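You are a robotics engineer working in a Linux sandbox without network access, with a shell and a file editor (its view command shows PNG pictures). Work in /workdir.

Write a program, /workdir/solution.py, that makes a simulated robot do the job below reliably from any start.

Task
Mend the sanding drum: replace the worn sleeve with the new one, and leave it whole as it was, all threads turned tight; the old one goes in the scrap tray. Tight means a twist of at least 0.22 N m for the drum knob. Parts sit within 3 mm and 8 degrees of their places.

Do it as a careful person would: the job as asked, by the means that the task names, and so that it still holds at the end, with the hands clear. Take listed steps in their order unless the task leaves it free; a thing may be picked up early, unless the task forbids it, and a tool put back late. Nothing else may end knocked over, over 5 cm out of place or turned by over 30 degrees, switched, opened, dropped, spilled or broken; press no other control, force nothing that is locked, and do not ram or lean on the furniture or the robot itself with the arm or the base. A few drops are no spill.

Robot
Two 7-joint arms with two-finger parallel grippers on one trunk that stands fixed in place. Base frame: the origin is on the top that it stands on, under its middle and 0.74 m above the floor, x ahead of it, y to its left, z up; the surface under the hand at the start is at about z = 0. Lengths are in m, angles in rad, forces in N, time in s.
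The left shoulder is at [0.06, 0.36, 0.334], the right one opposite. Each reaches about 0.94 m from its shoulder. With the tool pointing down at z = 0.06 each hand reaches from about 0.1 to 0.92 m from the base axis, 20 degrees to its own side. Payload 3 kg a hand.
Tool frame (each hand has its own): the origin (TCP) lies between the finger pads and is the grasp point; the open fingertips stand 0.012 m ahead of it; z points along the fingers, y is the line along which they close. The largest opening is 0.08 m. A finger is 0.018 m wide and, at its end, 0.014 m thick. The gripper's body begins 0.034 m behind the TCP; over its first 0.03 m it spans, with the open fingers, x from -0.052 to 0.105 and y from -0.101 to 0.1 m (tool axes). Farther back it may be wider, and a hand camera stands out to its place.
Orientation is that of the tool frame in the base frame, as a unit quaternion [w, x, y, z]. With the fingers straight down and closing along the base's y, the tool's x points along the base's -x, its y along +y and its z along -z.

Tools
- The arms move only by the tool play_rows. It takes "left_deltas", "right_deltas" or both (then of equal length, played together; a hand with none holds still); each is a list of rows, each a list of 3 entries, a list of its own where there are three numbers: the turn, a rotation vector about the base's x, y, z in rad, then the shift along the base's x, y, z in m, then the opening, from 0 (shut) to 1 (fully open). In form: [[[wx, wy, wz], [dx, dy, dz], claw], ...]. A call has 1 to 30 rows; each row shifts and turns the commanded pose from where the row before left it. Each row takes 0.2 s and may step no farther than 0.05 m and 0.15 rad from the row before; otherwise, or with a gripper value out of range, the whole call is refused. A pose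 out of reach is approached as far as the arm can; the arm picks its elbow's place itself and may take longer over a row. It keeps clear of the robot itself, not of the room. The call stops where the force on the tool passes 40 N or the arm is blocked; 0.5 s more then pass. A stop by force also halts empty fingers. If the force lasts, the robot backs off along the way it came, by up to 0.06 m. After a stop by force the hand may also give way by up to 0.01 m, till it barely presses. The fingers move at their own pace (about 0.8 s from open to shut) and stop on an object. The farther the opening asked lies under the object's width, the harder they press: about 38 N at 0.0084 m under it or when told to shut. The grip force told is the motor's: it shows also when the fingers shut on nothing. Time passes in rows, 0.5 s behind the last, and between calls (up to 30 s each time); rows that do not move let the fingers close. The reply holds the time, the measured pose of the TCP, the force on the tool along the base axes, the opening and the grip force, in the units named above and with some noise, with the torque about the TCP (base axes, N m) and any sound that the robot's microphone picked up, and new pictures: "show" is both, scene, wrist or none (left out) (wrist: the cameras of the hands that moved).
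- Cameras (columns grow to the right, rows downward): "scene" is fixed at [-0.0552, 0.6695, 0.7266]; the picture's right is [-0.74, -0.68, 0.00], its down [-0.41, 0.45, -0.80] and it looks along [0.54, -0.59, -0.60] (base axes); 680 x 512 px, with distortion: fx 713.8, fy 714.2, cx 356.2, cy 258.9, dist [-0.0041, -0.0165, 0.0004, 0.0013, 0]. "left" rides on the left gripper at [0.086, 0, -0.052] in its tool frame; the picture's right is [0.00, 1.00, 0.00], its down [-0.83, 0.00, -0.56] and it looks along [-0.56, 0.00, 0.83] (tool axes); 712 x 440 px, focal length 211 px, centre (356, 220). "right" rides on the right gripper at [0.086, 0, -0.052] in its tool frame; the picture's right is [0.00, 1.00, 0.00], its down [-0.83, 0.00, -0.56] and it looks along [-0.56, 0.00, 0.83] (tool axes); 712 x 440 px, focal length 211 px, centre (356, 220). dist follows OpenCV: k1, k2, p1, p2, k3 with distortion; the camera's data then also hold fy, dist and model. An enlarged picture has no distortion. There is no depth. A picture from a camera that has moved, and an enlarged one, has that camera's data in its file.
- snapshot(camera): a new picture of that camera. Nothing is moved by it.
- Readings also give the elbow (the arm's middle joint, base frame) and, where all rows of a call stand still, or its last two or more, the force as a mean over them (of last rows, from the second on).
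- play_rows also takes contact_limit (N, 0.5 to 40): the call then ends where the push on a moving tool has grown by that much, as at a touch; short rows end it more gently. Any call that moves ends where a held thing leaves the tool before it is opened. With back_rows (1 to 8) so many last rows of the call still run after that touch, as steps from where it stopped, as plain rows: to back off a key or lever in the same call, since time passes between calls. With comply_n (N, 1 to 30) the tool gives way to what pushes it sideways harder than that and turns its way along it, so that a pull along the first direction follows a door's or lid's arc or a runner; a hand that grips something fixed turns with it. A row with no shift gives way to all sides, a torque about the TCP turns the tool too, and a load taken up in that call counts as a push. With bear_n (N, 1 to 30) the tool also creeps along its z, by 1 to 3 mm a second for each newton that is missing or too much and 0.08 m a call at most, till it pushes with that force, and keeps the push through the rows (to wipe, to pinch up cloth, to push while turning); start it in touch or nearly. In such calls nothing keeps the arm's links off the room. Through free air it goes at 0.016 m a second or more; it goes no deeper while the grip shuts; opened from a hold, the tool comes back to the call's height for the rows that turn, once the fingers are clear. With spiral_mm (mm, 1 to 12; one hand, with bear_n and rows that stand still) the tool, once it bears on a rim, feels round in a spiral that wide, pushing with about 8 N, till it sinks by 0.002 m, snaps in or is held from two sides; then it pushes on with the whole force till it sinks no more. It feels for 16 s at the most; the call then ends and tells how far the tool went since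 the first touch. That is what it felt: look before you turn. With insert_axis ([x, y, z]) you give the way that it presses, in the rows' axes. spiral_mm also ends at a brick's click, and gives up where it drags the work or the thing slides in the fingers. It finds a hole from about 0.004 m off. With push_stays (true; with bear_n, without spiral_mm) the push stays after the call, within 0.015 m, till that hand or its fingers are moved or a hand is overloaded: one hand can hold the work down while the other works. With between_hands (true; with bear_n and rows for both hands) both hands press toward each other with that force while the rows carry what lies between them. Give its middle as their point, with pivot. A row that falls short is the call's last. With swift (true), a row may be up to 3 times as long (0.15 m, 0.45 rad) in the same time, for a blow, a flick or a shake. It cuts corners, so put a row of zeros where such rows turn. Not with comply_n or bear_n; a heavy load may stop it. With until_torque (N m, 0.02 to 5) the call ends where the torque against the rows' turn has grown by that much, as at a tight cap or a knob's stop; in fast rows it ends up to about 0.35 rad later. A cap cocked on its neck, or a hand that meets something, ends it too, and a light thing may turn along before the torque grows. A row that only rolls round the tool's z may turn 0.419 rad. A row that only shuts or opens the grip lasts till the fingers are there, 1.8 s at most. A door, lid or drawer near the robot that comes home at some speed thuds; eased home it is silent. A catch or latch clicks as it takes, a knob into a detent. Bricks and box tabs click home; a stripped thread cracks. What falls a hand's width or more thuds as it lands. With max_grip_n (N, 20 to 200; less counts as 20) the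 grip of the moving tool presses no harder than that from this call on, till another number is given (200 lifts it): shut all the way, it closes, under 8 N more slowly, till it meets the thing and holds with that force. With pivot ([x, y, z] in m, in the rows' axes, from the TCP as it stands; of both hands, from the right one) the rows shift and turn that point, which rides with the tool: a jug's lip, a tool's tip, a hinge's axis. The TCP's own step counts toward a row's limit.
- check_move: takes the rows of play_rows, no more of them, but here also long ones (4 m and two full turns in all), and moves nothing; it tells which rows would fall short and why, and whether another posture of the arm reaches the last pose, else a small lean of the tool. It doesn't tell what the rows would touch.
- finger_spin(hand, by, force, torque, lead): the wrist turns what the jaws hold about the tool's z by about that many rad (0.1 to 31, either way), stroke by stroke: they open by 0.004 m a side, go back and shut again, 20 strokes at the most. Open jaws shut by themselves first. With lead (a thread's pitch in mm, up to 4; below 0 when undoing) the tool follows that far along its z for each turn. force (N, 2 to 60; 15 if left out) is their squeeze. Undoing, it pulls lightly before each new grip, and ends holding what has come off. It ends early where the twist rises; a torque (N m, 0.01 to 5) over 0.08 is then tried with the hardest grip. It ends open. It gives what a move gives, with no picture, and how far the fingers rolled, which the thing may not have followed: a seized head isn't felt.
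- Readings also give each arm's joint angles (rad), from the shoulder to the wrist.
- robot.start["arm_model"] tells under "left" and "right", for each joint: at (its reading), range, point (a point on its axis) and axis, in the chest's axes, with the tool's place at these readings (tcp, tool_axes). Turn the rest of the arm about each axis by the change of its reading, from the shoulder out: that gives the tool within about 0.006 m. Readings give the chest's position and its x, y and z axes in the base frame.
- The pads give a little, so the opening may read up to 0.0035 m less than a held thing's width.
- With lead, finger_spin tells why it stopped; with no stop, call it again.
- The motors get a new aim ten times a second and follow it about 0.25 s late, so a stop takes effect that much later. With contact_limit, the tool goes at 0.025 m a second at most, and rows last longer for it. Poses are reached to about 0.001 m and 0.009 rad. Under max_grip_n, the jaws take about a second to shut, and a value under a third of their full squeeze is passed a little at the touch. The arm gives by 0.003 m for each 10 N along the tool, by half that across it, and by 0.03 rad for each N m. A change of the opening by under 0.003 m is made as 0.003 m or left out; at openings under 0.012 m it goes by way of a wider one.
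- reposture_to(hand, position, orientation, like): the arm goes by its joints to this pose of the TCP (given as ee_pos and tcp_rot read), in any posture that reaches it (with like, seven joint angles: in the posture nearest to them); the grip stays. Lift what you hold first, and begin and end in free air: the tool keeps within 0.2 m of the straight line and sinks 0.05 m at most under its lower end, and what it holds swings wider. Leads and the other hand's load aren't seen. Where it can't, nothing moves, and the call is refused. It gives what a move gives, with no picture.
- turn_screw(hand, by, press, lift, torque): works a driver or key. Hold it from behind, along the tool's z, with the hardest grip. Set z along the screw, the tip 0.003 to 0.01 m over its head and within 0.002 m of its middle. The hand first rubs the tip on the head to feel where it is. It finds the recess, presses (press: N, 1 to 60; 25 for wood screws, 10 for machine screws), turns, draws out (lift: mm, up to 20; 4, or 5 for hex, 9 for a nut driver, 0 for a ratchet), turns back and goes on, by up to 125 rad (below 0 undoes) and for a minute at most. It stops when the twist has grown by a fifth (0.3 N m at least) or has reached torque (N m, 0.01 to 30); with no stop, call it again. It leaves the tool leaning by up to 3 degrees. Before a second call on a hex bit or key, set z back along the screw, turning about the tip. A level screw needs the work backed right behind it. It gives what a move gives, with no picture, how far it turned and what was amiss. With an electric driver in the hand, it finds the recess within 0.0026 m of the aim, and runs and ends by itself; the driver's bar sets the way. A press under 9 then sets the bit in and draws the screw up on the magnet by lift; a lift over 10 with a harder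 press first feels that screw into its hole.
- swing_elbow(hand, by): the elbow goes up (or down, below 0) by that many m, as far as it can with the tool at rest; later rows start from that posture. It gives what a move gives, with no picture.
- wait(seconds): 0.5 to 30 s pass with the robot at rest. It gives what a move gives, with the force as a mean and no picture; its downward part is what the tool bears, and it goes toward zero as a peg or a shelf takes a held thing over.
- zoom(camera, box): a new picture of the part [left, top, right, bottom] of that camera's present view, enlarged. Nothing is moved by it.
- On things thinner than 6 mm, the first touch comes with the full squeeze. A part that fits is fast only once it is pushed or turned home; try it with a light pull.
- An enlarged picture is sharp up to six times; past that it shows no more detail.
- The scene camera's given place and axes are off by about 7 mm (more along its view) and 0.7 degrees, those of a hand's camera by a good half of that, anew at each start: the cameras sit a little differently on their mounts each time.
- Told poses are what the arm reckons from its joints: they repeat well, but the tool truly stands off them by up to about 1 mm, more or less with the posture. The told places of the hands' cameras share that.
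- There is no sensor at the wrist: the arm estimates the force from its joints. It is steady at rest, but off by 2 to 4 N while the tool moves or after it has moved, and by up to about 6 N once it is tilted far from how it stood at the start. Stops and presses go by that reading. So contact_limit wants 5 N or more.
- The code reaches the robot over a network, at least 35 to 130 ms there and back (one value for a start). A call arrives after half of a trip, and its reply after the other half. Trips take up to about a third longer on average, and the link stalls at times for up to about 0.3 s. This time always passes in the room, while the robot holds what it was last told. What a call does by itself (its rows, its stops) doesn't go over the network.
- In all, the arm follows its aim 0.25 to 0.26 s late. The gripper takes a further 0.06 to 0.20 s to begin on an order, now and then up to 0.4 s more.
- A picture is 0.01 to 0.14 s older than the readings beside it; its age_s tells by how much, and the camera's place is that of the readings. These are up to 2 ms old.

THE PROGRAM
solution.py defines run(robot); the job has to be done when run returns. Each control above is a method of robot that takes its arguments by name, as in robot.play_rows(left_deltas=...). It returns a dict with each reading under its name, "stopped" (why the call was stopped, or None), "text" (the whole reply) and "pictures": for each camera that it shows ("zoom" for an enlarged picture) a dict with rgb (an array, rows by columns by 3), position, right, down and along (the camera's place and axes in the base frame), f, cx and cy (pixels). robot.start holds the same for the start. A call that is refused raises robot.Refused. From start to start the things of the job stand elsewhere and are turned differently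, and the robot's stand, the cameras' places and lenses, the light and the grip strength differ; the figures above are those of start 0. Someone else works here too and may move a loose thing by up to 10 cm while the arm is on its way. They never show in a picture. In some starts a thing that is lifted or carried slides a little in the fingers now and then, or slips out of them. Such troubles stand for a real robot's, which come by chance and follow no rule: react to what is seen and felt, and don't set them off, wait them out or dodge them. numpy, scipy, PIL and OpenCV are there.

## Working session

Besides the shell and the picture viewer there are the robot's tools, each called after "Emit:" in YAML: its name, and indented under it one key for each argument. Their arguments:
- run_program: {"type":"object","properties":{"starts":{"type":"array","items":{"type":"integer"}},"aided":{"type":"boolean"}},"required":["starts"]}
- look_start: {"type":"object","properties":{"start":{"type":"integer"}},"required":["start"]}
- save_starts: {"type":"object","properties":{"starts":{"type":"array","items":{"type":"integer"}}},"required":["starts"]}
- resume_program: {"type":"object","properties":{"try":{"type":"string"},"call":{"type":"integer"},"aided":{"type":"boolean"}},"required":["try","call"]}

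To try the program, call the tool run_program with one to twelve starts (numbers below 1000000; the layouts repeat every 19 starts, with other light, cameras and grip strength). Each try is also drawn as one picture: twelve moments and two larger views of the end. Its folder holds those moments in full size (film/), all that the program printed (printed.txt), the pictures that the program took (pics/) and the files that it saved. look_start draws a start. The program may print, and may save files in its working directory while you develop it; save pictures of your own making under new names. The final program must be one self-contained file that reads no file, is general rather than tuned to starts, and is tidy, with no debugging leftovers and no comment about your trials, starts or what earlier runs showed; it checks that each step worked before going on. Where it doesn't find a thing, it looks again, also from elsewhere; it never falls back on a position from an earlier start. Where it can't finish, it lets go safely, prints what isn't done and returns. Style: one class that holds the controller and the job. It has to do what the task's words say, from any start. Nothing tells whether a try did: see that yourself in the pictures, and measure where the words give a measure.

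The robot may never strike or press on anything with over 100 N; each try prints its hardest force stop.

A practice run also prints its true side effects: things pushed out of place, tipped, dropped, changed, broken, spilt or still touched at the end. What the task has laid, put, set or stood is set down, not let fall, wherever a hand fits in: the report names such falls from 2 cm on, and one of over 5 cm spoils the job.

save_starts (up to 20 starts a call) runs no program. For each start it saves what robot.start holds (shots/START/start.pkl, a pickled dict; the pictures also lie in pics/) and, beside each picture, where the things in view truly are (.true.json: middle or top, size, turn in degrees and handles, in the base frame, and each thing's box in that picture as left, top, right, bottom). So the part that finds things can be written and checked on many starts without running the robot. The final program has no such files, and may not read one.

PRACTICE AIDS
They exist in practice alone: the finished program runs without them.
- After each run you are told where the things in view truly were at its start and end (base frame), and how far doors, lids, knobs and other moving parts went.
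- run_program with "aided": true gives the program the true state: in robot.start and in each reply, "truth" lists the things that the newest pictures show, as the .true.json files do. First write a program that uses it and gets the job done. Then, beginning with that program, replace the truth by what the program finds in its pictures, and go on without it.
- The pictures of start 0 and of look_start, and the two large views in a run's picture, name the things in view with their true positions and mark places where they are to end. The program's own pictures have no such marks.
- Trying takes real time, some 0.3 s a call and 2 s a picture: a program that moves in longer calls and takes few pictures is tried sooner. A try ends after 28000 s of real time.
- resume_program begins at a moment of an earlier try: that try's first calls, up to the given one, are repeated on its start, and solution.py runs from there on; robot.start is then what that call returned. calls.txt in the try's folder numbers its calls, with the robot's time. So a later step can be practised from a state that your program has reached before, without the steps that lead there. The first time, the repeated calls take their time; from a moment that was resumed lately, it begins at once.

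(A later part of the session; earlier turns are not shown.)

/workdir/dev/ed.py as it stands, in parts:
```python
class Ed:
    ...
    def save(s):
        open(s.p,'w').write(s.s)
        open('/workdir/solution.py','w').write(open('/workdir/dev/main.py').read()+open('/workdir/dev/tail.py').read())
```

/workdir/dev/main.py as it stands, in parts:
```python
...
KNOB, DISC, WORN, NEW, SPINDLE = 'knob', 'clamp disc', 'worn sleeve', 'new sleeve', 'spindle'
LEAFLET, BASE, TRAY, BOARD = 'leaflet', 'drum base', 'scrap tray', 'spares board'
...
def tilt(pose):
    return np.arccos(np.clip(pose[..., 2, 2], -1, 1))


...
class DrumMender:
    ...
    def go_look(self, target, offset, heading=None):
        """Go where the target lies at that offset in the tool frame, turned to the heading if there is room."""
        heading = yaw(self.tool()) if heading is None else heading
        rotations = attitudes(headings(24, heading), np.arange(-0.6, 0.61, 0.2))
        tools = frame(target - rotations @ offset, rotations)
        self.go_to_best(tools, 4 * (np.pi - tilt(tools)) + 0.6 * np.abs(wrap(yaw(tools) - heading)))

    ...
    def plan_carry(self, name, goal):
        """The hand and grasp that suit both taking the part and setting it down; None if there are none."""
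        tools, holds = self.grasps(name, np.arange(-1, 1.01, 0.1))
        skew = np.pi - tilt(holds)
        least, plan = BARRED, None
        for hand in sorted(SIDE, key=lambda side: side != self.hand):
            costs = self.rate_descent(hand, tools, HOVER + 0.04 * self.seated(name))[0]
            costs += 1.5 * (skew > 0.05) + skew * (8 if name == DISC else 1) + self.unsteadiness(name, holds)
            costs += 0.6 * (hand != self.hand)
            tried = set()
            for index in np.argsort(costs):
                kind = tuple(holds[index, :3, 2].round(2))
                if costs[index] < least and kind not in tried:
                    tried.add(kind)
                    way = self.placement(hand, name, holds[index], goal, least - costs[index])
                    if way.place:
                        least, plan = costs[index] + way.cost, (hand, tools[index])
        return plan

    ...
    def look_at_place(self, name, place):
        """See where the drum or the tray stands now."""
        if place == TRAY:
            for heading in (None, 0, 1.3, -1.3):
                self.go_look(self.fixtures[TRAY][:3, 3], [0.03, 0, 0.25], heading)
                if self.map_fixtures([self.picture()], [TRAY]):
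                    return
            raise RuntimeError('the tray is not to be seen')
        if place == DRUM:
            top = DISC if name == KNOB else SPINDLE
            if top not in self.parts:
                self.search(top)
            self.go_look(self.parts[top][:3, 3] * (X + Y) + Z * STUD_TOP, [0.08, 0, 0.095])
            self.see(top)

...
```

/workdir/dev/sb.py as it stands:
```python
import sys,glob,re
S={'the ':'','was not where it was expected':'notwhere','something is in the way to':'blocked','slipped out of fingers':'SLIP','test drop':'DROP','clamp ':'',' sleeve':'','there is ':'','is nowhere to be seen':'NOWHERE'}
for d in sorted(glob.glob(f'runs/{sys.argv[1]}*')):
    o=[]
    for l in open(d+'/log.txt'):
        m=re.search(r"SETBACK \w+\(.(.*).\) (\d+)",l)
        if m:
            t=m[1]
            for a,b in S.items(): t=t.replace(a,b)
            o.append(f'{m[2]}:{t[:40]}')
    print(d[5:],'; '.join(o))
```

View /tmp/m.png

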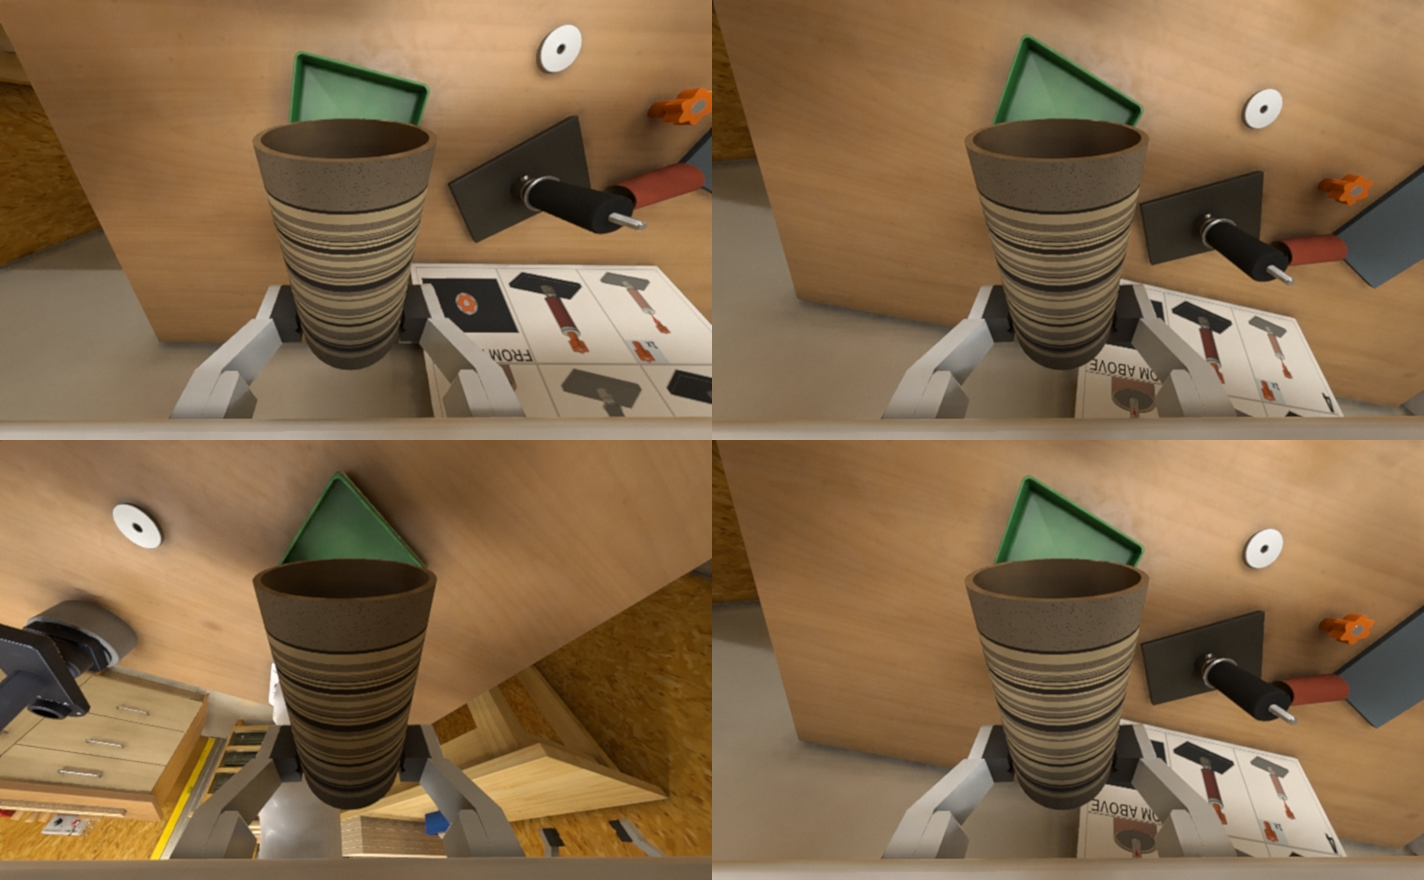

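```bash
cd /workdir; for r in 033_start3016 033_start3023 033_start3014 033_start3015; do echo == $r; grep -E "DROP|TAKE|LOWER|lowered|STEP|thud|SETBACK" runs/$r/log.txt | grep -A14 -E "STEP bring \('worn" | cut -c1-170; done
```

```text
== 033_start3016
388 STEP bring ('worn sleeve', 'scrap tray') real 237
388 TAKE worn sleeve left [ 0.328 -0.018  0.121] lean 0.0 yaw 2.36
430 DROP worn sleeve [ 0.328 -0.202  0.253]
431   c play_r l  [0.3336, -0.2127, 0.2528] w 0.0542 F [-0.6, -0.2, 0.4] q [1.08, 0.34, 0.05, 1.83, -0.02, 0.98, -3.05] ['heard: thud']
432 SETBACK RuntimeError('test drop worn sleeve') 1
453 TAKE worn sleeve left [ 0.332 -0.205  0.073] lean 0.0 yaw 2.88
468 DROP worn sleeve [ 0.332 -0.205  0.133]
471 SETBACK RuntimeError('test drop worn sleeve') 2
490 TAKE worn sleeve left [ 0.339 -0.204  0.073] lean 0.0 yaw 2.88
514 LOWER worn sleeve scrap tray [ 0.3404 -0.2243  0.0719] hold [-0.7  0.1 31.9] [-0.  0. -1.]
517 lowered short -0.8
520 STEP bring ('new sleeve', 'drum') real 331
520 TAKE new sleeve right [0.332 0.235 0.078] lean 0.0 yaw 2.62
568 SETBACK RuntimeError('the new sleeve was not where it was expected') 3
568 TAKE new sleeve right [0.391 0.258 0.079] lean 0.0 yaw 1.31
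== 033_start3023
393 STEP bring ('worn sleeve', 'scrap tray') real 237
393 TAKE worn sleeve left [ 0.261 -0.012  0.121] lean 0.0 yaw -2.71
415 DROP worn sleeve [ 0.297 -0.277  0.253]
416   c play_r l  [0.3046, -0.2864, 0.2531] w 0.0545 F [0.9, -0.1, -0.1] q [1.18, 0.51, 0.04, 1.56, -0.02, 1.08, -1.49] ['heard: thud']
417 SETBACK RuntimeError('test drop worn sleeve') 0
428 TAKE worn sleeve left [ 0.296 -0.277  0.073] lean 0.0 yaw -2.36
457 LOWER worn sleeve scrap tray [ 0.3201 -0.2561  0.0726] hold [-1.5 -0.1 31.3] [-0. -0. -1.]
460 lowered short -0.1
462 STEP bring ('new sleeve', 'drum') real 289
462 TAKE new sleeve right [0.396 0.169 0.027] lean 0.3 yaw 0.06
504 DROP new sleeve [0.397 0.169 0.153]
506   c play_r r  [0.4075, 0.1586, 0.1531] w 0.0533 F [-2.0, 0.5, 0.6] q [1.05, 0.41, -0.04, 2.05, -0.44, 0.55, 1.31] ['heard: thud']
507 SETBACK RuntimeError('test drop new sleeve') 1
520 TAKE new sleeve right [0.384 0.176 0.027] lean 0.3 yaw 0.09
542 DROP new sleeve [0.384 0.175 0.102]
== 033_start3014
414 STEP bring ('worn sleeve', 'scrap tray') real 249
414 TAKE worn sleeve left [0.234 0.035 0.121] lean 0.0 yaw -0.79
433 DROP worn sleeve [0.234 0.036 0.228]
436 SETBACK RuntimeError('test drop worn sleeve') 0
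441 TAKE worn sleeve left [0.233 0.035 0.122] lean 0.0 yaw 2.36
475 LOWER worn sleeve scrap tray [ 0.3323 -0.228   0.0714] hold [-0.6 -0.5 31.4] [-0.01  0.   -1.  ]
478 lowered short 0.0
480 STEP bring ('new sleeve', 'drum') real 293
480 TAKE new sleeve right [0.317 0.11  0.027] lean 0.32 yaw -0.65
534 LOWER new sleeve table [ 0.4196 -0.384   0.067 ] hold [-30.3   0.5  11.2] [ 0.98  0.01 -0.22]
537 lowered short -1.1
539 TAKE new sleeve right [ 0.42  -0.385  0.069] lean 0.3 yaw 3.02
563 DROP new sleeve [ 0.419 -0.385  0.109]
565 SETBACK RuntimeError('test drop new sleeve') 1
580 TAKE new sleeve right [ 0.417 -0.388  0.069] lean 0.3 yaw 2.88
== 033_start3015
413 STEP bring ('worn sleeve', 'scrap tray') real 236
413 TAKE worn sleeve left [0.301 0.016 0.121] lean 0.0 yaw 0.61
429 DROP worn sleeve [0.301 0.017 0.188]
431 SETBACK RuntimeError('test drop worn sleeve') 0
435 TAKE worn sleeve left [0.3   0.017 0.123] lean 0.0 yaw 0.09
463 LOWER worn sleeve scrap tray [ 0.3086 -0.2279  0.0719] hold [ 0.1 -0.2 31. ] [-0.02 -0.   -1.  ]
466 lowered short 0.3
468 STEP bring ('new sleeve', 'drum') real 277
468 TAKE new sleeve right [0.347 0.239 0.078] lean 0.0 yaw 2.36
508 DROP new sleeve [0.347 0.239 0.129]
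511 SETBACK RuntimeError('test drop new sleeve') 1
523 TAKE new sleeve right [0.347 0.239 0.078] lean 0.0 yaw -3.14
547 LOWER new sleeve drum [0.2987 0.0169 0.1958] hold [-1.2  1.2 32.3] [-0.01 -0.01 -1.  ]
572 lowered short -0.1
575 STEP bring ('clamp disc', 'drum') real 345
```

```bash
cd /workdir; python3 - <<'E'
import sys; sys.path.insert(0,'dev'); from ed import Ed
e=Ed('dev/main.py')
e.rep("""            for heading in (None, 0, 1.3, -1.3):
                self.go_look(self.fixtures[TRAY][:3, 3], [0.03, 0, 0.25], heading)
""","""            for aside in (0, 0.16, -0.16):      # the held part may hide what is straight ahead
                self.go_look(self.fixtures[TRAY][:3, 3], [0.03, aside, 0.25])
""")
e.rep("""            costs += 0.6 * (hand != self.hand)
            tried = set()""","""            costs += 0.6 * (hand != self.hand) + 6 * blinding
            tried = set()""")
e.rep("""        skew = np.pi - tilt(holds)
""","""        skew = np.pi - tilt(holds)
        blinding = (name in (WORN, NEW)) & (holds[:, 0, 2] < -0.9)      # a sleeve that points at the camera
""")
e.save()
E
grep -h "LOWER new sleeve table" runs/03[1-3]*/log.txt | cut -c1-150
```

```text
479 LOWER new sleeve table [ 0.4199 -0.4314  0.0684] hold [-30.5   0.7  13.7] [ 0.96 -0.01 -0.3 ]
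506 LOWER new sleeve table [ 0.4202 -0.0695  0.0668] hold [-25.1   0.1  19.8] [ 0.89  0.   -0.45]
585 LOWER new sleeve table [ 0.4497 -0.3604  0.0714] hold [-35.4  -0.9   0.1] [ 0.99 -0.    0.12]
565 LOWER new sleeve table [ 0.4495 -0.3161  0.0683] hold [20.9  0.3 23.4] [-0.76  0.   -0.65]
662 LOWER new sleeve table [0.4202 0.0745 0.051 ] hold [31.9  0.4  6.3] [-1. -0. -0.]
716 LOWER new sleeve table [ 0.4497 -0.3759  0.0683] hold [18.7  0.2 26.2] [-0.68  0.   -0.73]
534 LOWER new sleeve table [ 0.45   -0.3335  0.0682] hold [24.8  0.4 27.3] [-0.77 -0.   -0.64]
536 LOWER new sleeve table [0.39   0.2335 0.0689] hold [-27.8   0.3  14.9] [ 0.96 -0.01 -0.29]
534 LOWER new sleeve table [ 0.4196 -0.384   0.067 ] hold [-30.3   0.5  11.2] [ 0.98  0.01 -0.22]
593 LOWER new sleeve table [ 0.42   -0.4315  0.0678] hold [-30.7   0.8  10.7] [ 0.98 -0.01 -0.21]
```

Emit:
run_program:
  starts: [3013,3026,3027,3028,3029,3030,3031,3032,3033,3034,3035,3036]
  aided: true

```text
start 3013: the program ran to its end; ended at 1036 s after 504 calls; force stops 0; side effects: none; picture: runs/034_start3013/film.png
truly, at the start (base frame, m): sanding drum middle [0.369, -0.077, 0.075], turned -58.0 degrees; new sleeve middle [0.366, 0.093, 0.021], turned -157.0 degrees; clamp disc middle [0.369, -0.077, 0.132], turned -58.0 degrees; drum knob middle [0.369, -0.077, 0.154], turned -58.0 degrees; worn sleeve middle [0.369, -0.077, 0.09], turned -58.0 degrees; scrap tray top [0.296, -0.313, 0.004], turned 78.0 degrees; scrap tray middle [0.296, -0.313, 0.018], turned -102.0 degrees; leaflet middle [0.6, -0.007, 0.133], turned -90.0 degrees
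truly, at the end (base frame, m): sanding drum middle [0.367, -0.076, 0.075], turned -59.0 degrees; new sleeve middle [0.367, -0.076, 0.09], turned 174.0 degrees; clamp disc middle [0.367, -0.075, 0.132], turned -20.0 degrees; drum knob middle [0.367, -0.076, 0.154], turned 32.0 degrees; worn sleeve middle [0.294, -0.311, 0.042], turned -43.0 degrees; scrap tray top [0.296, -0.313, 0.004], turned 78.0 degrees; scrap tray middle [0.296, -0.313, 0.018], turned -102.0 degrees
The drum is mended.

start 3026: the program ran to its end; ended at 879 s after 384 calls; force stops 0; side effects: none; picture: runs/034_start3026/film.png
truly, at the start (base frame, m): sanding drum middle [0.388, 0.079, 0.075], turned -102.0 degrees; new sleeve middle [0.387, 0.348, 0.047], turned 150.0 degrees; clamp disc middle [0.388, 0.079, 0.132], turned -102.0 degrees; drum knob middle [0.388, 0.079, 0.154], turned -102.0 degrees; worn sleeve middle [0.388, 0.079, 0.09], turned -102.0 degrees; scrap tray top [0.324, -0.197, 0.004], turned 69.0 degrees; scrap tray middle [0.324, -0.197, 0.018], turned -111.0 degrees; leaflet middle [0.6, 0.061, 0.133], turned -89.0 degrees; spares board middle [0.314, 0.315, 0.012], turned -76.0 degrees
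truly, at the end (base frame, m): sanding drum middle [0.38, 0.081, 0.075], turned -102.0 degrees; new sleeve middle [0.381, 0.081, 0.09], turned 148.0 degrees; clamp disc middle [0.38, 0.081, 0.132], turned 118.0 degrees; drum knob middle [0.38, 0.081, 0.154], turned -164.0 degrees; worn sleeve middle [0.321, -0.2, 0.042], turned 6.0 degrees; scrap tray top [0.324, -0.197, 0.004], turned 69.0 degrees; spares board middle [0.314, 0.315, 0.012], turned -76.0 degrees
The drum is mended.

start 3027: the program ran to its end; ended at 1170 s after 651 calls; force stops 0; side effects: none; picture: runs/034_start3027/film.png
truly, at the start (base frame, m): sanding drum middle [0.273, -0.043, 0.075], turned -135.0 degrees; new sleeve middle [0.483, 0.25, 0.021], turned 98.0 degrees; clamp disc middle [0.273, -0.043, 0.132], turned -135.0 degrees; drum knob middle [0.273, -0.043, 0.154], turned -135.0 degrees; worn sleeve middle [0.273, -0.043, 0.09], turned -135.0 degrees; scrap tray top [0.354, -0.359, 0.004], turned 84.0 degrees; leaflet middle [0.6, -0.196, 0.133], turned -87.0 degrees; spares board middle [0.344, 0.208, 0.012], turned -82.0 degrees; scrap tray middle [0.354, -0.359, 0.018], turned -96.0 degrees
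truly, at the end (base frame, m): sanding drum middle [0.273, -0.04, 0.075], turned -135.0 degrees; new sleeve middle [0.273, -0.04, 0.09], turned 48.0 degrees; drum knob middle [0.273, -0.04, 0.154], turned -23.0 degrees; worn sleeve middle [0.352, -0.36, 0.042], turned -104.0 degrees; scrap tray top [0.354, -0.36, 0.004], turned 84.0 degrees; scrap tray middle [0.354, -0.36, 0.018], turned -96.0 degrees
The drum is mended.

start 3028: the program ran to its end; ended at 905 s after 437 calls; force stops 0; side effects: none; picture: runs/034_start3028/film.png
truly, at the start (base frame, m): sanding drum middle [0.274, 0.002, 0.075], turned -114.0 degrees; new sleeve middle [0.314, 0.285, 0.047], turned -149.0 degrees; clamp disc middle [0.274, 0.002, 0.132], turned -114.0 degrees; drum knob middle [0.274, 0.002, 0.154], turned -114.0 degrees; worn sleeve middle [0.274, 0.002, 0.09], turned -114.0 degrees; scrap tray top [0.266, -0.315, 0.004], turned 85.0 degrees; leaflet middle [0.535, -0.031, 0.133], turned -90.0 degrees; scrap tray middle [0.266, -0.315, 0.018], turned -95.0 degrees; spares board middle [0.253, 0.264, 0.012], turned -92.0 degrees
truly, at the end (base frame, m): sanding drum middle [0.275, 0.0, 0.075], turned -114.0 degrees; new sleeve middle [0.275, 0.0, 0.09], turned -148.0 degrees; clamp disc middle [0.275, -0.001, 0.132], turned 82.0 degrees; drum knob middle [0.275, 0.0, 0.154], turned -120.0 degrees; worn sleeve middle [0.268, -0.316, 0.042], turned -65.0 degrees; scrap tray top [0.266, -0.315, 0.004], turned 85.0 degrees; scrap tray middle [0.266, -0.315, 0.018], turned -95.0 degrees
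The drum is mended.

start 3029: the program ran to its end; ended at 832 s after 383 calls; force stops 0; side effects: none; picture: runs/034_start3029/film.png
truly, at the start (base frame, m): sanding drum middle [0.336, -0.021, 0.075], turned -111.0 degrees; new sleeve middle [0.399, 0.265, 0.047], turned -118.0 degrees; clamp disc middle [0.336, -0.021, 0.132], turned -111.0 degrees; drum knob middle [0.336, -0.021, 0.154], turned -111.0 degrees; worn sleeve middle [0.336, -0.021, 0.09], turned -111.0 degrees; scrap tray top [0.34, -0.226, 0.004], turned 106.0 degrees; spares board middle [0.413, 0.269, 0.012], turned -107.0 degrees; scrap tray middle [0.34, -0.226, 0.018], turned -74.0 degrees; leaflet middle [0.651, 0.067, 0.133], turned -92.0 degrees
truly, at the end (base frame, m): sanding drum middle [0.335, -0.021, 0.075], turned -111.0 degrees; new sleeve middle [0.335, -0.021, 0.09], turned -20.0 degrees; clamp disc middle [0.336, -0.021, 0.132], turned 28.0 degrees; drum knob middle [0.335, -0.021, 0.154], turned 170.0 degrees; worn sleeve middle [0.343, -0.225, 0.042], turned 80.0 degrees; scrap tray top [0.34, -0.226, 0.004], turned 106.0 degrees
The drum is mended.

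start 3030: the program ran to its end; ended at 874 s after 427 calls; force stops 0; side effects: none; picture: runs/034_start3030/film.png
truly, at the start (base frame, m): sanding drum middle [0.245, 0.001, 0.075], turned -104.0 degrees; new sleeve middle [0.393, 0.222, 0.047], turned -7.0 degrees; clamp disc middle [0.245, 0.001, 0.132], turned -104.0 degrees; drum knob middle [0.245, 0.001, 0.154], turned -104.0 degrees; worn sleeve middle [0.245, 0.001, 0.09], turned -104.0 degrees; scrap tray top [0.326, -0.218, 0.004], turned 77.0 degrees; spares board middle [0.338, 0.231, 0.012], turned -88.0 degrees; leaflet middle [0.572, -0.003, 0.133], turned -85.0 degrees; scrap tray middle [0.326, -0.218, 0.018], turned -103.0 degrees
truly, at the end (base frame, m): sanding drum middle [0.244, 0.001, 0.075], turned -104.0 degrees; new sleeve middle [0.244, 0.001, 0.09], turned 83.0 degrees; clamp disc middle [0.245, 0.001, 0.132], turned -90.0 degrees; drum knob middle [0.244, 0.001, 0.154], turned 175.0 degrees; worn sleeve middle [0.325, -0.216, 0.042], turned 38.0 degrees; scrap tray top [0.326, -0.218, 0.004], turned 77.0 degrees
The drum is mended.

start 3031: the program ran to its end; ended at 840 s after 375 calls; force stops 0; side effects: none; picture: runs/034_start3031/film.png
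truly, at the start (base frame, m): sanding drum middle [0.319, 0.012, 0.075], turned -85.0 degrees; new sleeve middle [0.345, 0.247, 0.047], turned 28.0 degrees; clamp disc middle [0.319, 0.012, 0.132], turned -85.0 degrees; drum knob middle [0.319, 0.012, 0.154], turned -85.0 degrees; worn sleeve middle [0.319, 0.012, 0.09], turned -85.0 degrees; scrap tray top [0.305, -0.278, 0.004], turned 76.0 degrees; scrap tray middle [0.305, -0.278, 0.018], turned -104.0 degrees; spares board middle [0.312, 0.232, 0.012], turned -103.0 degrees; leaflet middle [0.574, 0.097, 0.133], turned -84.0 degrees
truly, at the end (base frame, m): sanding drum middle [0.321, 0.012, 0.075], turned -24.0 degrees; new sleeve middle [0.321, 0.011, 0.09], turned -26.0 degrees; worn sleeve middle [0.305, -0.28, 0.042], turned -88.0 degrees; scrap tray top [0.305, -0.278, 0.004], turned 76.0 degrees; scrap tray middle [0.305, -0.278, 0.018], turned -104.0 degrees
The drum is mended.

start 3032: the program ran to its end; ended at 849 s after 395 calls; force stops 0; side effects: none; picture: runs/034_start3032/film.png
truly, at the start (base frame, m): sanding drum middle [0.369, -0.077, 0.075], turned -58.0 degrees; new sleeve middle [0.366, 0.094, 0.021], turned -157.0 degrees; clamp disc middle [0.369, -0.077, 0.132], turned -58.0 degrees; drum knob middle [0.369, -0.077, 0.154], turned -58.0 degrees; worn sleeve middle [0.369, -0.077, 0.09], turned -58.0 degrees; scrap tray top [0.296, -0.313, 0.004], turned 78.0 degrees; leaflet middle [0.6, -0.007, 0.133], turned -90.0 degrees; spares board middle [0.301, 0.242, 0.012], turned -111.0 degrees; scrap tray middle [0.296, -0.313, 0.018], turned -102.0 degrees
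truly, at the end (base frame, m): sanding drum middle [0.369, -0.075, 0.075], turned -58.0 degrees; new sleeve middle [0.37, -0.075, 0.09], turned -12.0 degrees; clamp disc middle [0.37, -0.075, 0.132], turned -146.0 degrees; drum knob middle [0.369, -0.075, 0.154], turned 55.0 degrees; worn sleeve middle [0.312, -0.29, 0.042], turned 132.0 degrees; scrap tray top [0.296, -0.313, 0.004], turned 78.0 degrees; scrap tray middle [0.296, -0.313, 0.018], turned -102.0 degrees
The drum is mended.

start 3033: the program ran to its end; ended at 907 s after 413 calls; force stops 0; side effects: none; picture: runs/034_start3033/film.png
truly, at the start (base frame, m): sanding drum middle [0.235, 0.035, 0.075], turned -73.0 degrees; new sleeve middle [0.341, 0.091, 0.021], turned -127.0 degrees; clamp disc middle [0.235, 0.035, 0.132], turned -73.0 degrees; drum knob middle [0.235, 0.035, 0.154], turned -73.0 degrees; worn sleeve middle [0.235, 0.035, 0.09], turned -73.0 degrees; scrap tray top [0.333, -0.227, 0.004], turned 103.0 degrees; leaflet middle [0.535, 0.069, 0.133], turned -92.0 degrees; scrap tray middle [0.333, -0.227, 0.018], turned -77.0 degrees; spares board middle [0.299, 0.284, 0.012], turned -96.0 degrees
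truly, at the end (base frame, m): sanding drum middle [0.234, 0.033, 0.075], turned -13.0 degrees; new sleeve middle [0.234, 0.033, 0.09], turned 138.0 degrees; clamp disc middle [0.234, 0.034, 0.132], turned 106.0 degrees; drum knob middle [0.234, 0.033, 0.154], turned -31.0 degrees; worn sleeve middle [0.336, -0.228, 0.042], turned 174.0 degrees; scrap tray top [0.333, -0.227, 0.004], turned 103.0 degrees; spares board middle [0.299, 0.284, 0.012], turned -96.0 degrees
The drum is mended.

start 3034: the program ran to its end; ended at 866 s after 390 calls; force stops 0; side effects: none; picture: runs/034_start3034/film.png
truly, at the start (base frame, m): sanding drum middle [0.301, 0.018, 0.075], turned -25.0 degrees; new sleeve middle [0.349, 0.24, 0.047], turned -120.0 degrees; clamp disc middle [0.301, 0.018, 0.132], turned -25.0 degrees; drum knob middle [0.301, 0.018, 0.154], turned -25.0 degrees; worn sleeve middle [0.301, 0.018, 0.09], turned -25.0 degrees; scrap tray top [0.309, -0.229, 0.004], turned 54.0 degrees; scrap tray middle [0.309, -0.229, 0.018], turned -126.0 degrees; leaflet middle [0.568, 0.064, 0.133], turned -84.0 degrees; spares board middle [0.339, 0.286, 0.012], turned -98.0 degrees
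truly, at the end (base frame, m): sanding drum middle [0.295, 0.014, 0.075], turned 133.0 degrees; new sleeve middle [0.295, 0.014, 0.09], turned -143.0 degrees; clamp disc middle [0.296, 0.014, 0.132], turned 112.0 degrees; drum knob middle [0.295, 0.014, 0.154], turned -29.0 degrees; worn sleeve middle [0.308, -0.229, 0.042], turned 143.0 degrees; scrap tray top [0.309, -0.23, 0.004], turned 54.0 degrees; spares board middle [0.339, 0.286, 0.012], turned -98.0 degrees
The drum is mended.

start 3035: the program ran to its end; ended at 815 s after 370 calls; force stops 0; side effects: none; picture: runs/034_start3035/film.png
truly, at the start (base frame, m): sanding drum middle [0.328, -0.018, 0.075], turned -74.0 degrees; new sleeve middle [0.331, 0.235, 0.047], turned -171.0 degrees; clamp disc middle [0.328, -0.018, 0.132], turned -74.0 degrees; drum knob middle [0.328, -0.018, 0.154], turned -74.0 degrees; worn sleeve middle [0.328, -0.018, 0.09], turned -74.0 degrees; scrap tray top [0.341, -0.225, 0.004], turned 68.0 degrees; leaflet middle [0.608, 0.035, 0.133], turned -87.0 degrees; spares board middle [0.343, 0.28, 0.012], turned -86.0 degrees; scrap tray middle [0.341, -0.225, 0.018], turned -112.0 degrees
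truly, at the end (base frame, m): sanding drum middle [0.328, -0.016, 0.075], turned -74.0 degrees; new sleeve middle [0.327, -0.016, 0.09], turned -92.0 degrees; clamp disc middle [0.328, -0.016, 0.132], turned 60.0 degrees; drum knob middle [0.328, -0.016, 0.154], turned 55.0 degrees; worn sleeve middle [0.34, -0.224, 0.042], turned 127.0 degrees; scrap tray top [0.341, -0.226, 0.004], turned 68.0 degrees
The drum is mended.

start 3036: the program ran to its end; ended at 811 s after 367 calls; force stops 0; side effects: none; picture: runs/034_start3036/film.png
truly, at the start (base frame, m): sanding drum middle [0.33, 0.008, 0.075], turned -121.0 degrees; new sleeve middle [0.319, 0.213, 0.047], turned 20.0 degrees; clamp disc middle [0.33, 0.008, 0.132], turned -121.0 degrees; drum knob middle [0.33, 0.008, 0.154], turned -121.0 degrees; worn sleeve middle [0.33, 0.008, 0.09], turned -121.0 degrees; scrap tray top [0.331, -0.22, 0.004], turned 76.0 degrees; scrap tray middle [0.331, -0.22, 0.018], turned -104.0 degrees; spares board middle [0.312, 0.268, 0.012], turned -91.0 degrees; leaflet middle [0.58, 0.082, 0.133], turned -88.0 degrees
truly, at the end (base frame, m): sanding drum middle [0.33, 0.008, 0.075], turned -121.0 degrees; new sleeve middle [0.329, 0.008, 0.09], turned 110.0 degrees; clamp disc middle [0.33, 0.008, 0.132], turned 29.0 degrees; drum knob middle [0.33, 0.008, 0.154], turned 87.0 degrees; worn sleeve middle [0.333, -0.22, 0.042], turned -53.0 degrees; scrap tray top [0.332, -0.221, 0.004], turned 76.0 degrees
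The drum is mended.
```

```bash
cd /workdir; python3 dev/sb.py 034; for r in 034_start3031 034_start3033 034_start3034; do echo == $r; grep -E "DROP|TAKE|LOWER|lowered|STEP|SETBACK|finger|map" runs/$r/log.txt | sed 's/ F \[[^]]*\]//; s/ q \[[^]]*\]//' | cut -c1-330; done
```

```text
034_start3013 0:knob SLIP; 1:DROP worn; 2:worn SLIP; 3:DROP new
034_start3026 0:DROP disc
034_start3027 0:knob went out of sight; 1:knob went out of sight; 2:knob went out of sight; 3:no clear way; 4:knob went out of sight; 5:knob went out of sight; 6:knob went out of sight; 7:knob went out of sight; 8:DROP disc; 9:DROP new; 10:DROP disc; 11:DROP knob; 12:disc notwhere
034_start3028 0:DROP worn; 1:DROP new; 2:DROP knob; 3:knob notwhere
034_start3029 0:DROP disc; 1:DROP disc; 2:DROP worn; 3:disc SLIP
034_start3030 0:knob went out of sight; 1:DROP disc; 2:DROP knob
034_start3031 0:DROP knob; 1:DROP disc
034_start3032 0:DROP disc
034_start3033 0:DROP disc; 1:DROP new; 2:DROP new; 3:DROP knob
034_start3034 0:DROP knob; 1:disc SLIP; 2:DROP disc
034_start3035 0:new notwhere; 1:DROP new
034_start3036 0:DROP disc
== 034_start3031
0 STEP survey ('left',) real 0
19 map [('leaflet', [0.5, 0.1], 96), ('drum base', [0.316, 0.016], 95), ('scrap tray', [0.308, -0.276], 75), ('spares board', [0.308, 0.236], 75)] missed []
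23 map [('drum base', [0.312, 0.016], 95)] missed []
45 STEP survey ('right',) real 40
69 map [('leaflet', [0.496, 0.088], 96), ('drum base', [0.32, 0.012], 95), ('scrap tray', [0.308, -0.284], 75), ('spares board', [0.312, 0.228], 75)] missed []
72 map [('drum base', [0.316, 0.012], 95)] missed []
91 STEP find ('new sleeve',) real 84
97 map [('drum base', [0.312, 0.012], 95)] missed []
109 map [('drum base', [0.316, 0.012], 95), ('scrap tray', [0.304, -0.288], 75), ('spares board', [0.308, 0.232], 75)] missed []
121 STEP bring ('knob', 'table') real 169
121 TAKE knob right [0.319 0.013 0.166] lean 0.0 yaw 0.61
207   c finger r {'by': -31} [0.3181, 0.0132, 0.1689] w 0.0553 ['fingers rolled: -16.057', 'strokes: 6']
209 TAKE knob right [0.318 0.014 0.169] lean 0.0 yaw -0.08
295   c finger r {'by': -31} [0.3184, 0.0135, 0.1724] w 0.0553 ['fingers rolled: -16.755', 'strokes: 6']
297 TAKE knob right [0.318 0.014 0.172] lean 0.0 yaw -0.09
340   c finger r {'by': -31} [0.3182, 0.0134, 0.1798] w 0.0364 ['fingers rolled: -7.505', 'strokes: 3', 'stopped: it has come off its thread and is still held']
341 DROP knob [0.318 0.013 0.236]
343 SETBACK RuntimeError('test drop knob') 0
351 map [('drum base', [0.312, 0.016], 95)] missed []
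352 TAKE knob right [0.317 0.015 0.174] lean 0.0 yaw 0.07
382   c finger r {'by': -31} [0.3178, 0.0141, 0.1808] w 0.0364 ['fingers rolled: -4.206', 'strokes: 3', 'stopped: it has come off its thread and is still held']
394 LOWER knob table [ 0.4199 -0.1337  0.0495] hold [ 0.6  0.8 10.7] [-0.01  0.01 -1.  ]
397 lowered short 0.5
400 STEP bring ('clamp disc', 'table') real 321
400 TAKE clamp disc right [0.318 0.014 0.141] lean 0.0 yaw -2.79
424 DROP clamp disc [0.42  0.106 0.2  ]
426 SETBACK RuntimeError('test drop clamp disc') 1
428 map [('drum base', [0.316, 0.016], 155), ('spares board', [0.308, 0.232], 75)] missed ['scrap tray']
437 STEP bring ('worn sleeve', 'scrap tray') real 354
437 TAKE worn sleeve left [0.317 0.014 0.121] lean 0.0 yaw -2.01
475 map [('scrap tray', [0.304, -0.28], 75)] missed []
484 LOWER worn sleeve scrap tray [ 0.3036 -0.2798  0.0721] hold [-0.5 -0.5 31.2] [-0.  0. -1.]
487 lowered short 0.3
490 STEP bring ('new sleeve', 'drum') real 382
490 TAKE new sleeve right [0.343 0.248 0.078] lean 0.0 yaw 0.52
538 LOWER new sleeve drum [0.3175 0.0146 0.1956] hold [ 0.4  0.7 31.4] [-0.01  0.   -1.  ]
544 lowered short -0.1
546 STEP bring ('clamp disc', 'drum') real 407
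546 TAKE clamp disc right [0.419 0.106 0.014] lean 0.0 yaw 0.0
574 LOWER clamp disc drum [0.3175 0.0153 0.1622] hold [-1.4 -0.5  9.1] [-0.02 -0.   -1.  ]
584 lowered short -0.2
586 STEP tighten  real 431
586 TAKE knob left [ 0.418 -0.135  0.03 ] lean 0.0 yaw 0.37
634 LOWER knob drum [0.3213 0.0122 0.1765] hold [ 0.4 -0.  11.4] [-0.01 -0.01 -1.  ]
636 lowered short 8.5
638 TAKE knob left [0.321 0.011 0.174] lean 0.0 yaw 0.26
723   c finger l {'by': 31} [0.3211, 0.0114, 0.1686] w 0.0554 ['fingers rolled: 20.071', 'strokes: 7']
726 TAKE knob left [0.321 0.011 0.17 ] lean 0.0 yaw 0.08
818   c finger l {'by': 31} [0.3207, 0.0117, 0.1656] w 0.0554 ['fingers rolled: 18.151', 'strokes: 8', 'stopped: the twist at the wrist rose to the torque asked for']
820 STEP check_scrap  real 516
824 map [('scrap tray', [0.304, -0.28], 75)] missed []
827 STEP clear_hands  real 519
== 034_start3033
0 STEP survey ('left',) real 0
18 map [('leaflet', [0.464, 0.08], 89), ('drum base', [0.236, 0.04], 105), ('scrap tray', [0.34, -0.228], 105), ('spares board', [0.3, 0.292], 85)] missed []
23 map [('drum base', [0.236, 0.04], 105)] missed []
50 STEP survey ('right',) real 42
72 map [('leaflet', [0.456, 0.068], 89), ('drum base', [0.232, 0.036], 105), ('scrap tray', [0.332, -0.232], 105), ('spares board', [0.296, 0.28], 85)] missed []
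76 map [('drum base', [0.228, 0.036], 105)] missed []
96 STEP find ('new sleeve',) real 85
101 map [('drum base', [0.232, 0.036], 105)] missed []
113 map [('drum base', [0.236, 0.036], 105), ('scrap tray', [0.336, -0.236], 105), ('spares board', [0.3, 0.284], 85)] missed []
124 STEP bring ('knob', 'table') real 168
124 TAKE knob right [0.235 0.035 0.166] lean 0.0 yaw 0.82
206   c finger r {'by': -31} [0.2348, 0.0359, 0.1691] w 0.0552 ['fingers rolled: -16.057', 'strokes: 6']
208 TAKE knob right [0.235 0.036 0.169] lean 0.0 yaw 0.12
293   c finger r {'by': -31} [0.2345, 0.0356, 0.1729] w 0.0552 ['fingers rolled: -16.93', 'strokes: 6']
295 TAKE knob right [0.234 0.035 0.172] lean 0.0 yaw 0.3
338   c finger r {'by': -31} [0.2351, 0.0354, 0.1796] w 0.0362 ['fingers rolled: -7.33', 'strokes: 3', 'stopped: it has come off its thread and is still held']
352 LOWER knob table [0.3902 0.0065 0.0487] hold [ 2.1 -0.6 10.7] [ 0.02 -0.   -1.  ]
354 lowered short 1.3
356 STEP bring ('clamp disc', 'table') real 292
356 TAKE clamp disc right [0.234 0.035 0.141] lean 0.0 yaw 1.83
380 DROP clamp disc [0.39  0.156 0.2  ]
383 SETBACK RuntimeError('test drop clamp disc') 0
384 map [('scrap tray', [0.328, -0.208], 105), ('spares board', [0.3, 0.284], 85)] missed ['drum base']
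394 STEP bring ('worn sleeve', 'scrap tray') real 331
394 TAKE worn sleeve left [0.234 0.035 0.121] lean 0.0 yaw -0.79
434 map [('scrap tray', [0.336, -0.228], 105)] missed []
440 LOWER worn sleeve scrap tray [ 0.3358 -0.2282  0.0717] hold [ 0.2  0.1 31.1] [-0.   -0.01 -1.  ]
442 lowered short 0.1
445 STEP bring ('new sleeve', 'drum') real 358
445 TAKE new sleeve left [0.366 0.071 0.026] lean 0.25 yaw 2.5
466 DROP new sleeve [0.201 0.148 0.12 ]
469 SETBACK RuntimeError('test drop new sleeve') 1
474 map [('drum base', [0.232, 0.04], 105), ('spares board', [0.3, 0.284], 85)] missed ['scrap tray']
479 TAKE new sleeve right [0.247 0.165 0.026] lean 0.47 yaw 2.55
512 DROP new sleeve [0.246 0.164 0.092]
514 SETBACK RuntimeError('test drop new sleeve') 2
519 map [('drum base', [0.232, 0.044], 109), ('spares board', [0.3, 0.284], 85)] missed ['scrap tray']
525 TAKE new sleeve right [0.248 0.164 0.026] lean 0.47 yaw 2.57
546 LOWER new sleeve table [0.3302 0.0741 0.0686] hold [-28.2   0.7  17.3] [ 0.92 -0.   -0.4 ]
549 lowered short -1.6
552 TAKE new sleeve right [0.331 0.075 0.069] lean 0.0 yaw -2.9
579 LOWER new sleeve drum [0.2342 0.0351 0.1962] hold [ 0.1  0.9 31.9] [-0. -0. -1.]
585 lowered short -0.2
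587 STEP bring ('clamp disc', 'drum') real 451
587 TAKE clamp disc right [0.382 0.163 0.013] lean 0.0 yaw 0.0
617 LOWER clamp disc drum [0.2346 0.0344 0.1622] hold [-1.5 -0.   9.4] [-0.01 -0.   -1.  ]
620 lowered short -0.0
623 STEP tighten  real 466
623 TAKE knob right [0.39  0.006 0.031] lean 0.0 yaw -0.0
650 DROP knob [0.236 0.035 0.227]
652 SETBACK RuntimeError('test drop knob') 3
658 map [('drum base', [0.232, 0.036], 105)] missed []
660 TAKE knob right [0.234 0.035 0.173] lean 0.0 yaw 0.44
692   c finger r {'by': -31} [0.2348, 0.034, 0.1811] w 0.0365 ['fingers rolled: -4.032', 'strokes: 3', 'stopped: it has come off its thread and is still held']
703 LOWER knob drum [0.2349 0.0338 0.1767] hold [ 0.6 -0.2 11.4] [-0. -0. -1.]
709 lowered short 8.0
711 TAKE knob right [0.234 0.033 0.173] lean 0.0 yaw -2.39
793   c finger r {'by': 31} [0.2339, 0.0335, 0.1695] w 0.0554 ['fingers rolled: 20.071', 'strokes: 7']
796 TAKE knob right [0.234 0.033 0.169] lean 0.0 yaw -2.56
889   c finger r {'by': 31} [0.2341, 0.0338, 0.1662] w 0.0554 ['fingers rolled: 18.867', 'strokes: 8', 'stopped: the twist at the wrist rose to the torque asked for']
891 STEP check_scrap  real 578
895 map [('scrap tray', [0.332, -0.224], 105)] missed []
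898 STEP clear_hands  real 581
== 034_start3034
0 STEP survey ('left',) real 0
17 map [('leaflet', [0.492, 0.06], 96), ('drum base', [0.296, 0.016], 155), ('scrap tray', [0.308, -0.232], 55), ('spares board', [0.336, 0.284], 80)] missed []
21 map [('drum base', [0.292, 0.02], 155)] missed []
42 STEP survey ('right',) real 34
66 map [('leaflet', [0.492, 0.056], 96), ('drum base', [0.296, 0.02], 155), ('scrap tray', [0.308, -0.228], 55), ('spares board', [0.34, 0.288], 80)] missed []
70 map [('drum base', [0.296, 0.024], 155)] missed []
88 STEP find ('new sleeve',) real 77
94 map [('drum base', [0.296, 0.02], 155)] missed []
106 map [('drum base', [0.292, 0.02], 160), ('scrap tray', [0.308, -0.232], 55), ('spares board', [0.34, 0.284], 80)] missed []
119 STEP bring ('knob', 'table') real 161
119 TAKE knob right [0.3   0.017 0.166] lean 0.0 yaw 0.6
205   c finger r {'by': -31} [0.2998, 0.0178, 0.1703] w 0.0552 ['fingers rolled: -16.232', 'strokes: 6']
208 TAKE knob right [0.299 0.018 0.169] lean 0.0 yaw 0.09
294   c finger r {'by': -31} [0.2996, 0.0185, 0.1724] w 0.0552 ['fingers rolled: -16.755', 'strokes: 6']
296 TAKE knob right [0.299 0.018 0.173] lean 0.0 yaw 0.08
338   c finger r {'by': -31} [0.2995, 0.0182, 0.1794] w 0.0363 ['fingers rolled: -7.33', 'strokes: 3', 'stopped: it has come off its thread and is still held']
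340 DROP knob [0.299 0.018 0.28 ]
342 SETBACK RuntimeError('test drop knob') 0
350 map [('drum base', [0.296, 0.02], 155)] missed []
351 TAKE knob right [0.299 0.018 0.173] lean 0.0 yaw 0.13
381   c finger r {'by': -31} [0.2961, 0.016, 0.1797] w 0.0363 ['fingers rolled: -4.206', 'strokes: 3', 'stopped: it has come off its thread and is still held']
390 LOWER knob table [0.3598 0.1399 0.0488] hold [-0.6  0.9  9.9] [-0.  0. -1.]
393 lowered short 1.1
395 STEP bring ('clamp disc', 'table') real 312
395 TAKE clamp disc left [0.299 0.018 0.141] lean 0.0 yaw 2.97
441 SETBACK RuntimeError('the clamp disc slipped out of the fingers') 1
445 map [('scrap tray', [0.312, -0.232], 55), ('spares board', [0.34, 0.288], 85)] missed ['drum base']
457 STEP bring ('worn sleeve', 'scrap tray') real 361
457 TAKE worn sleeve left [0.295 0.015 0.121] lean 0.0 yaw 2.97
476 map [('scrap tray', [0.308, -0.228], 55)] missed []
481 LOWER worn sleeve scrap tray [ 0.3077 -0.2281  0.072 ] hold [ 0.1 -0.1 30.7] [-0. -0. -1.]
484 lowered short -0.1
486 STEP bring ('new sleeve', 'drum') real 379
486 TAKE new sleeve right [0.348 0.24  0.078] lean 0.0 yaw 2.36
528 LOWER new sleeve drum [0.2937 0.0147 0.1958] hold [-0.4  1.1 31.3] [-0.  0. -1.]
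535 lowered short -0.5
537 STEP bring ('clamp disc', 'drum') real 400
537 TAKE clamp disc left [ 0.418 -0.068  0.013] lean 0.0 yaw 0.0
571 DROP clamp disc [ 0.418 -0.068  0.142]
573 SETBACK RuntimeError('test drop clamp disc') 2
576 map [('drum base', [0.3, 0.012], 130), ('scrap tray', [0.312, -0.232], 55), ('spares board', [0.34, 0.288], 85)] missed []
585 TAKE clamp disc left [ 0.418 -0.071  0.013] lean 0.0 yaw -0.0
611 LOWER clamp disc drum [0.2957 0.0156 0.1616] hold [-0.8 -0.1  8.5] [ 0.    0.01 -1.  ]
613 lowered short 0.3
616 STEP tighten  real 450
616 TAKE knob right [0.359 0.141 0.03 ] lean 0.0 yaw -2.25
663 LOWER knob drum [0.295  0.0143 0.1763] hold [ 2.2  0.1 11.5] [-0.01  0.   -1.  ]
667 lowered short 7.9
670 TAKE knob right [0.295 0.015 0.173] lean 0.0 yaw 2.88
752   c finger r {'by': 31} [0.2953, 0.0146, 0.1697] w 0.0555 ['fingers rolled: 19.199', 'strokes: 7']
754 TAKE knob right [0.294 0.014 0.169] lean 0.0 yaw -2.71
849   c finger r {'by': 31} [0.2955, 0.0144, 0.1663] w 0.0555 ['fingers rolled: 19.059', 'strokes: 8', 'stopped: the twist at the wrist rose to the torque asked for']
851 STEP check_scrap  real 538
854 map [('scrap tray', [0.308, -0.228], 55)] missed []
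857 STEP clear_hands  real 541
```

```bash
cd /workdir; for r in 034_start3031 034_start3033 034_start3034 034_start3013 034_start3028 034_start3030 034_start3027 033_start3016 033_start3018; do echo == $r; awk '/DROP knob|knob slipped/{f=1;n=0} f&&/max_grip_n/{g=1} f&&g{print; n++; if(n>3){f=0;g=0}}' runs/$r/log.txt | sed 's/ q \[[^]]*\]//' | cut -c1-260; done
```

```text
== 034_start3031
364   c play_r r {'max_grip_n': 200} [0.3177, 0.0141, 0.1733] w 0.0362 F [-3.0, -2.2, 3.6] 
366   c play_r r {'contact_limit': 6} [0.3177, 0.0141, 0.1733] w 0.0362 F [-0.9, -0.3, 2.6] ['stopped in row 2 (right hand): the force on the tool changed by as much as was asked; the commanded pose now l']
382   c finger r {'by': -31} [0.3178, 0.0141, 0.1808] w 0.0364 F [-0.8, -0.1, -0.3] ['fingers rolled: -4.206', 'strokes: 3', 'stopped: it has come off its thread and is still held']
384   c play_r r  [0.3175, 0.0138, 0.2262] w 0.0364 F [-3.3, 1.7, -0.1] 
== 034_start3033
674   c play_r r {'max_grip_n': 200} [0.2334, 0.0349, 0.1744] w 0.0362 F [0.5, -0.7, -1.0] 
675   c play_r r {'contact_limit': 6} [0.2334, 0.0349, 0.1744] w 0.0362 F [0.5, -0.4, -1.2] ['stopped in row 2 (right hand): the force on the tool changed by as much as was asked; the commanded pose now l']
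692   c finger r {'by': -31} [0.2348, 0.034, 0.1811] w 0.0365 F [0.0, -1.6, -0.4] ['fingers rolled: -4.032', 'strokes: 3', 'stopped: it has come off its thread and is still held']
693   c play_r r  [0.2347, 0.0344, 0.2269] w 0.0365 F [0.2, -0.4, 0.0] 
== 034_start3034
362   c play_r r {'max_grip_n': 200} [0.2992, 0.0182, 0.1736] w 0.0363 F [-1.2, 0.5, 1.5] 
363   c play_r r {'contact_limit': 6} [0.2992, 0.0183, 0.1736] w 0.0363 F [-1.3, -0.1, 1.3] ['stopped in row 2 (right hand): the force on the tool changed by as much as was asked; the commanded pose now l']
381   c finger r {'by': -31} [0.2961, 0.016, 0.1797] w 0.0363 F [-0.3, -0.3, 0.2] ['fingers rolled: -4.206', 'strokes: 3', 'stopped: it has come off its thread and is still held']
383   c play_r r  [0.2959, 0.0166, 0.227] w 0.0363 F [-0.9, -0.5, -0.3] 
== 034_start3013
392   c play_r r {'max_grip_n': 200} [0.3689, -0.079, 0.1413] w 0.0431 F [1.0, 1.1, 0.6] 
393   c play_r r  [0.3684, -0.0792, 0.1998] w 0.0431 F [1.2, -1.2, -2.0] 
396   c repost r  [0.3208, -0.0032, 0.2001] w 0.0431 F [0.2, -0.8, -0.6] 
399   c repost r  [0.27, 0.074, 0.1997] w 0.0431 F [1.4, -1.2, -0.8] 
== 034_start3028
686   c play_r r {'max_grip_n': 200} [0.4027, 0.174, 0.031] w 0.0363 F [-1.3, 0.1, 0.6] 
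688   c play_r r  [0.402, 0.1735, 0.1201] w 0.0363 F [-0.2, 2.0, 0.0] 
690   c repost r  [0.3796, 0.0867, 0.1824] w 0.0363 F [-0.2, -0.3, 0.7] 
691   c repost r  [0.3546, 0.0012, 0.2453] w 0.0363 F [0.3, 1.6, 0.5] 
== 034_start3030
666   c play_r r {'max_grip_n': 200} [0.3836, 0.0513, 0.0308] w 0.036 F [-0.5, 0.6, -0.4] 
668   c play_r r  [0.3836, 0.0517, 0.1467] w 0.036 F [0.2, 1.8, -2.5] 
669   c repost r  [0.3171, 0.032, 0.2456] w 0.036 F [-1.0, 2.4, -0.5] 
670   c play_r r  [0.3185, 0.0317, 0.2443] w 0.036 F [-0.4, 1.5, -1.4] 
== 034_start3027
931   c play_r l {'max_grip_n': 200} [0.3732, -0.1035, 0.0307] w 0.0363 F [-2.5, -2.0, 1.4] 
934   c play_r l  [0.3738, -0.103, 0.1738] w 0.0363 F [-2.3, -1.0, -1.2] 
935   c repost l  [0.2823, -0.0717, 0.2091] w 0.0363 F [0.4, -1.2, -0.8] 
936   c repost l  [0.192, -0.0398, 0.2449] w 0.0363 F [-0.5, -1.7, -1.1] 
== 033_start3016
370   c play_r r {'max_grip_n': 200} [0.3282, -0.0179, 0.1409] w 0.043 F [-1.6, 0.2, -0.4] 
371   c play_r r  [0.3278, -0.0188, 0.2] w 0.043 F [-0.5, 0.6, -1.4] 
375   c repost r  [0.3754, 0.057, 0.2001] w 0.043 F [-0.4, -0.3, 1.2] 
378   c repost r  [0.4198, 0.1337, 0.1996] w 0.043 F [-2.3, 0.7, 0.0] 
== 033_start3018
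413   c play_r r {'max_grip_n': 200} [0.2468, 0.0963, 0.1414] w 0.0429 F [1.7, 0.1, 1.3] 
414   c play_r r  [0.2463, 0.0963, 0.1999] w 0.0429 F [1.1, -0.8, -0.5] 
416   c repost r  [0.3902, 0.0653, 0.2002] w 0.0429 F [-0.7, 0.1, 1.3] 
419   c play_r r  [0.3899, 0.0666, 0.0433] w 0.0429 F [1.3, -1.6, 1.4] 
662   c play_r r {'max_grip_n': 200} [0.25, 0.1476, 0.047] w 0.0183 F [2.4, 1.8, 3.2] 
665   c play_r r  [0.25, 0.147, 0.2797] w 0.0183 F [1.0, 2.3, 2.6] 
667   c repost r  [0.2573, 0.0935, 0.2806] w 0.0183 F [3.0, 0.1, 2.5] 
669   c repost r  [0.2956, 0.0703, 0.28] w 0.0183 F [0.4, -1.6, -0.9] 
```

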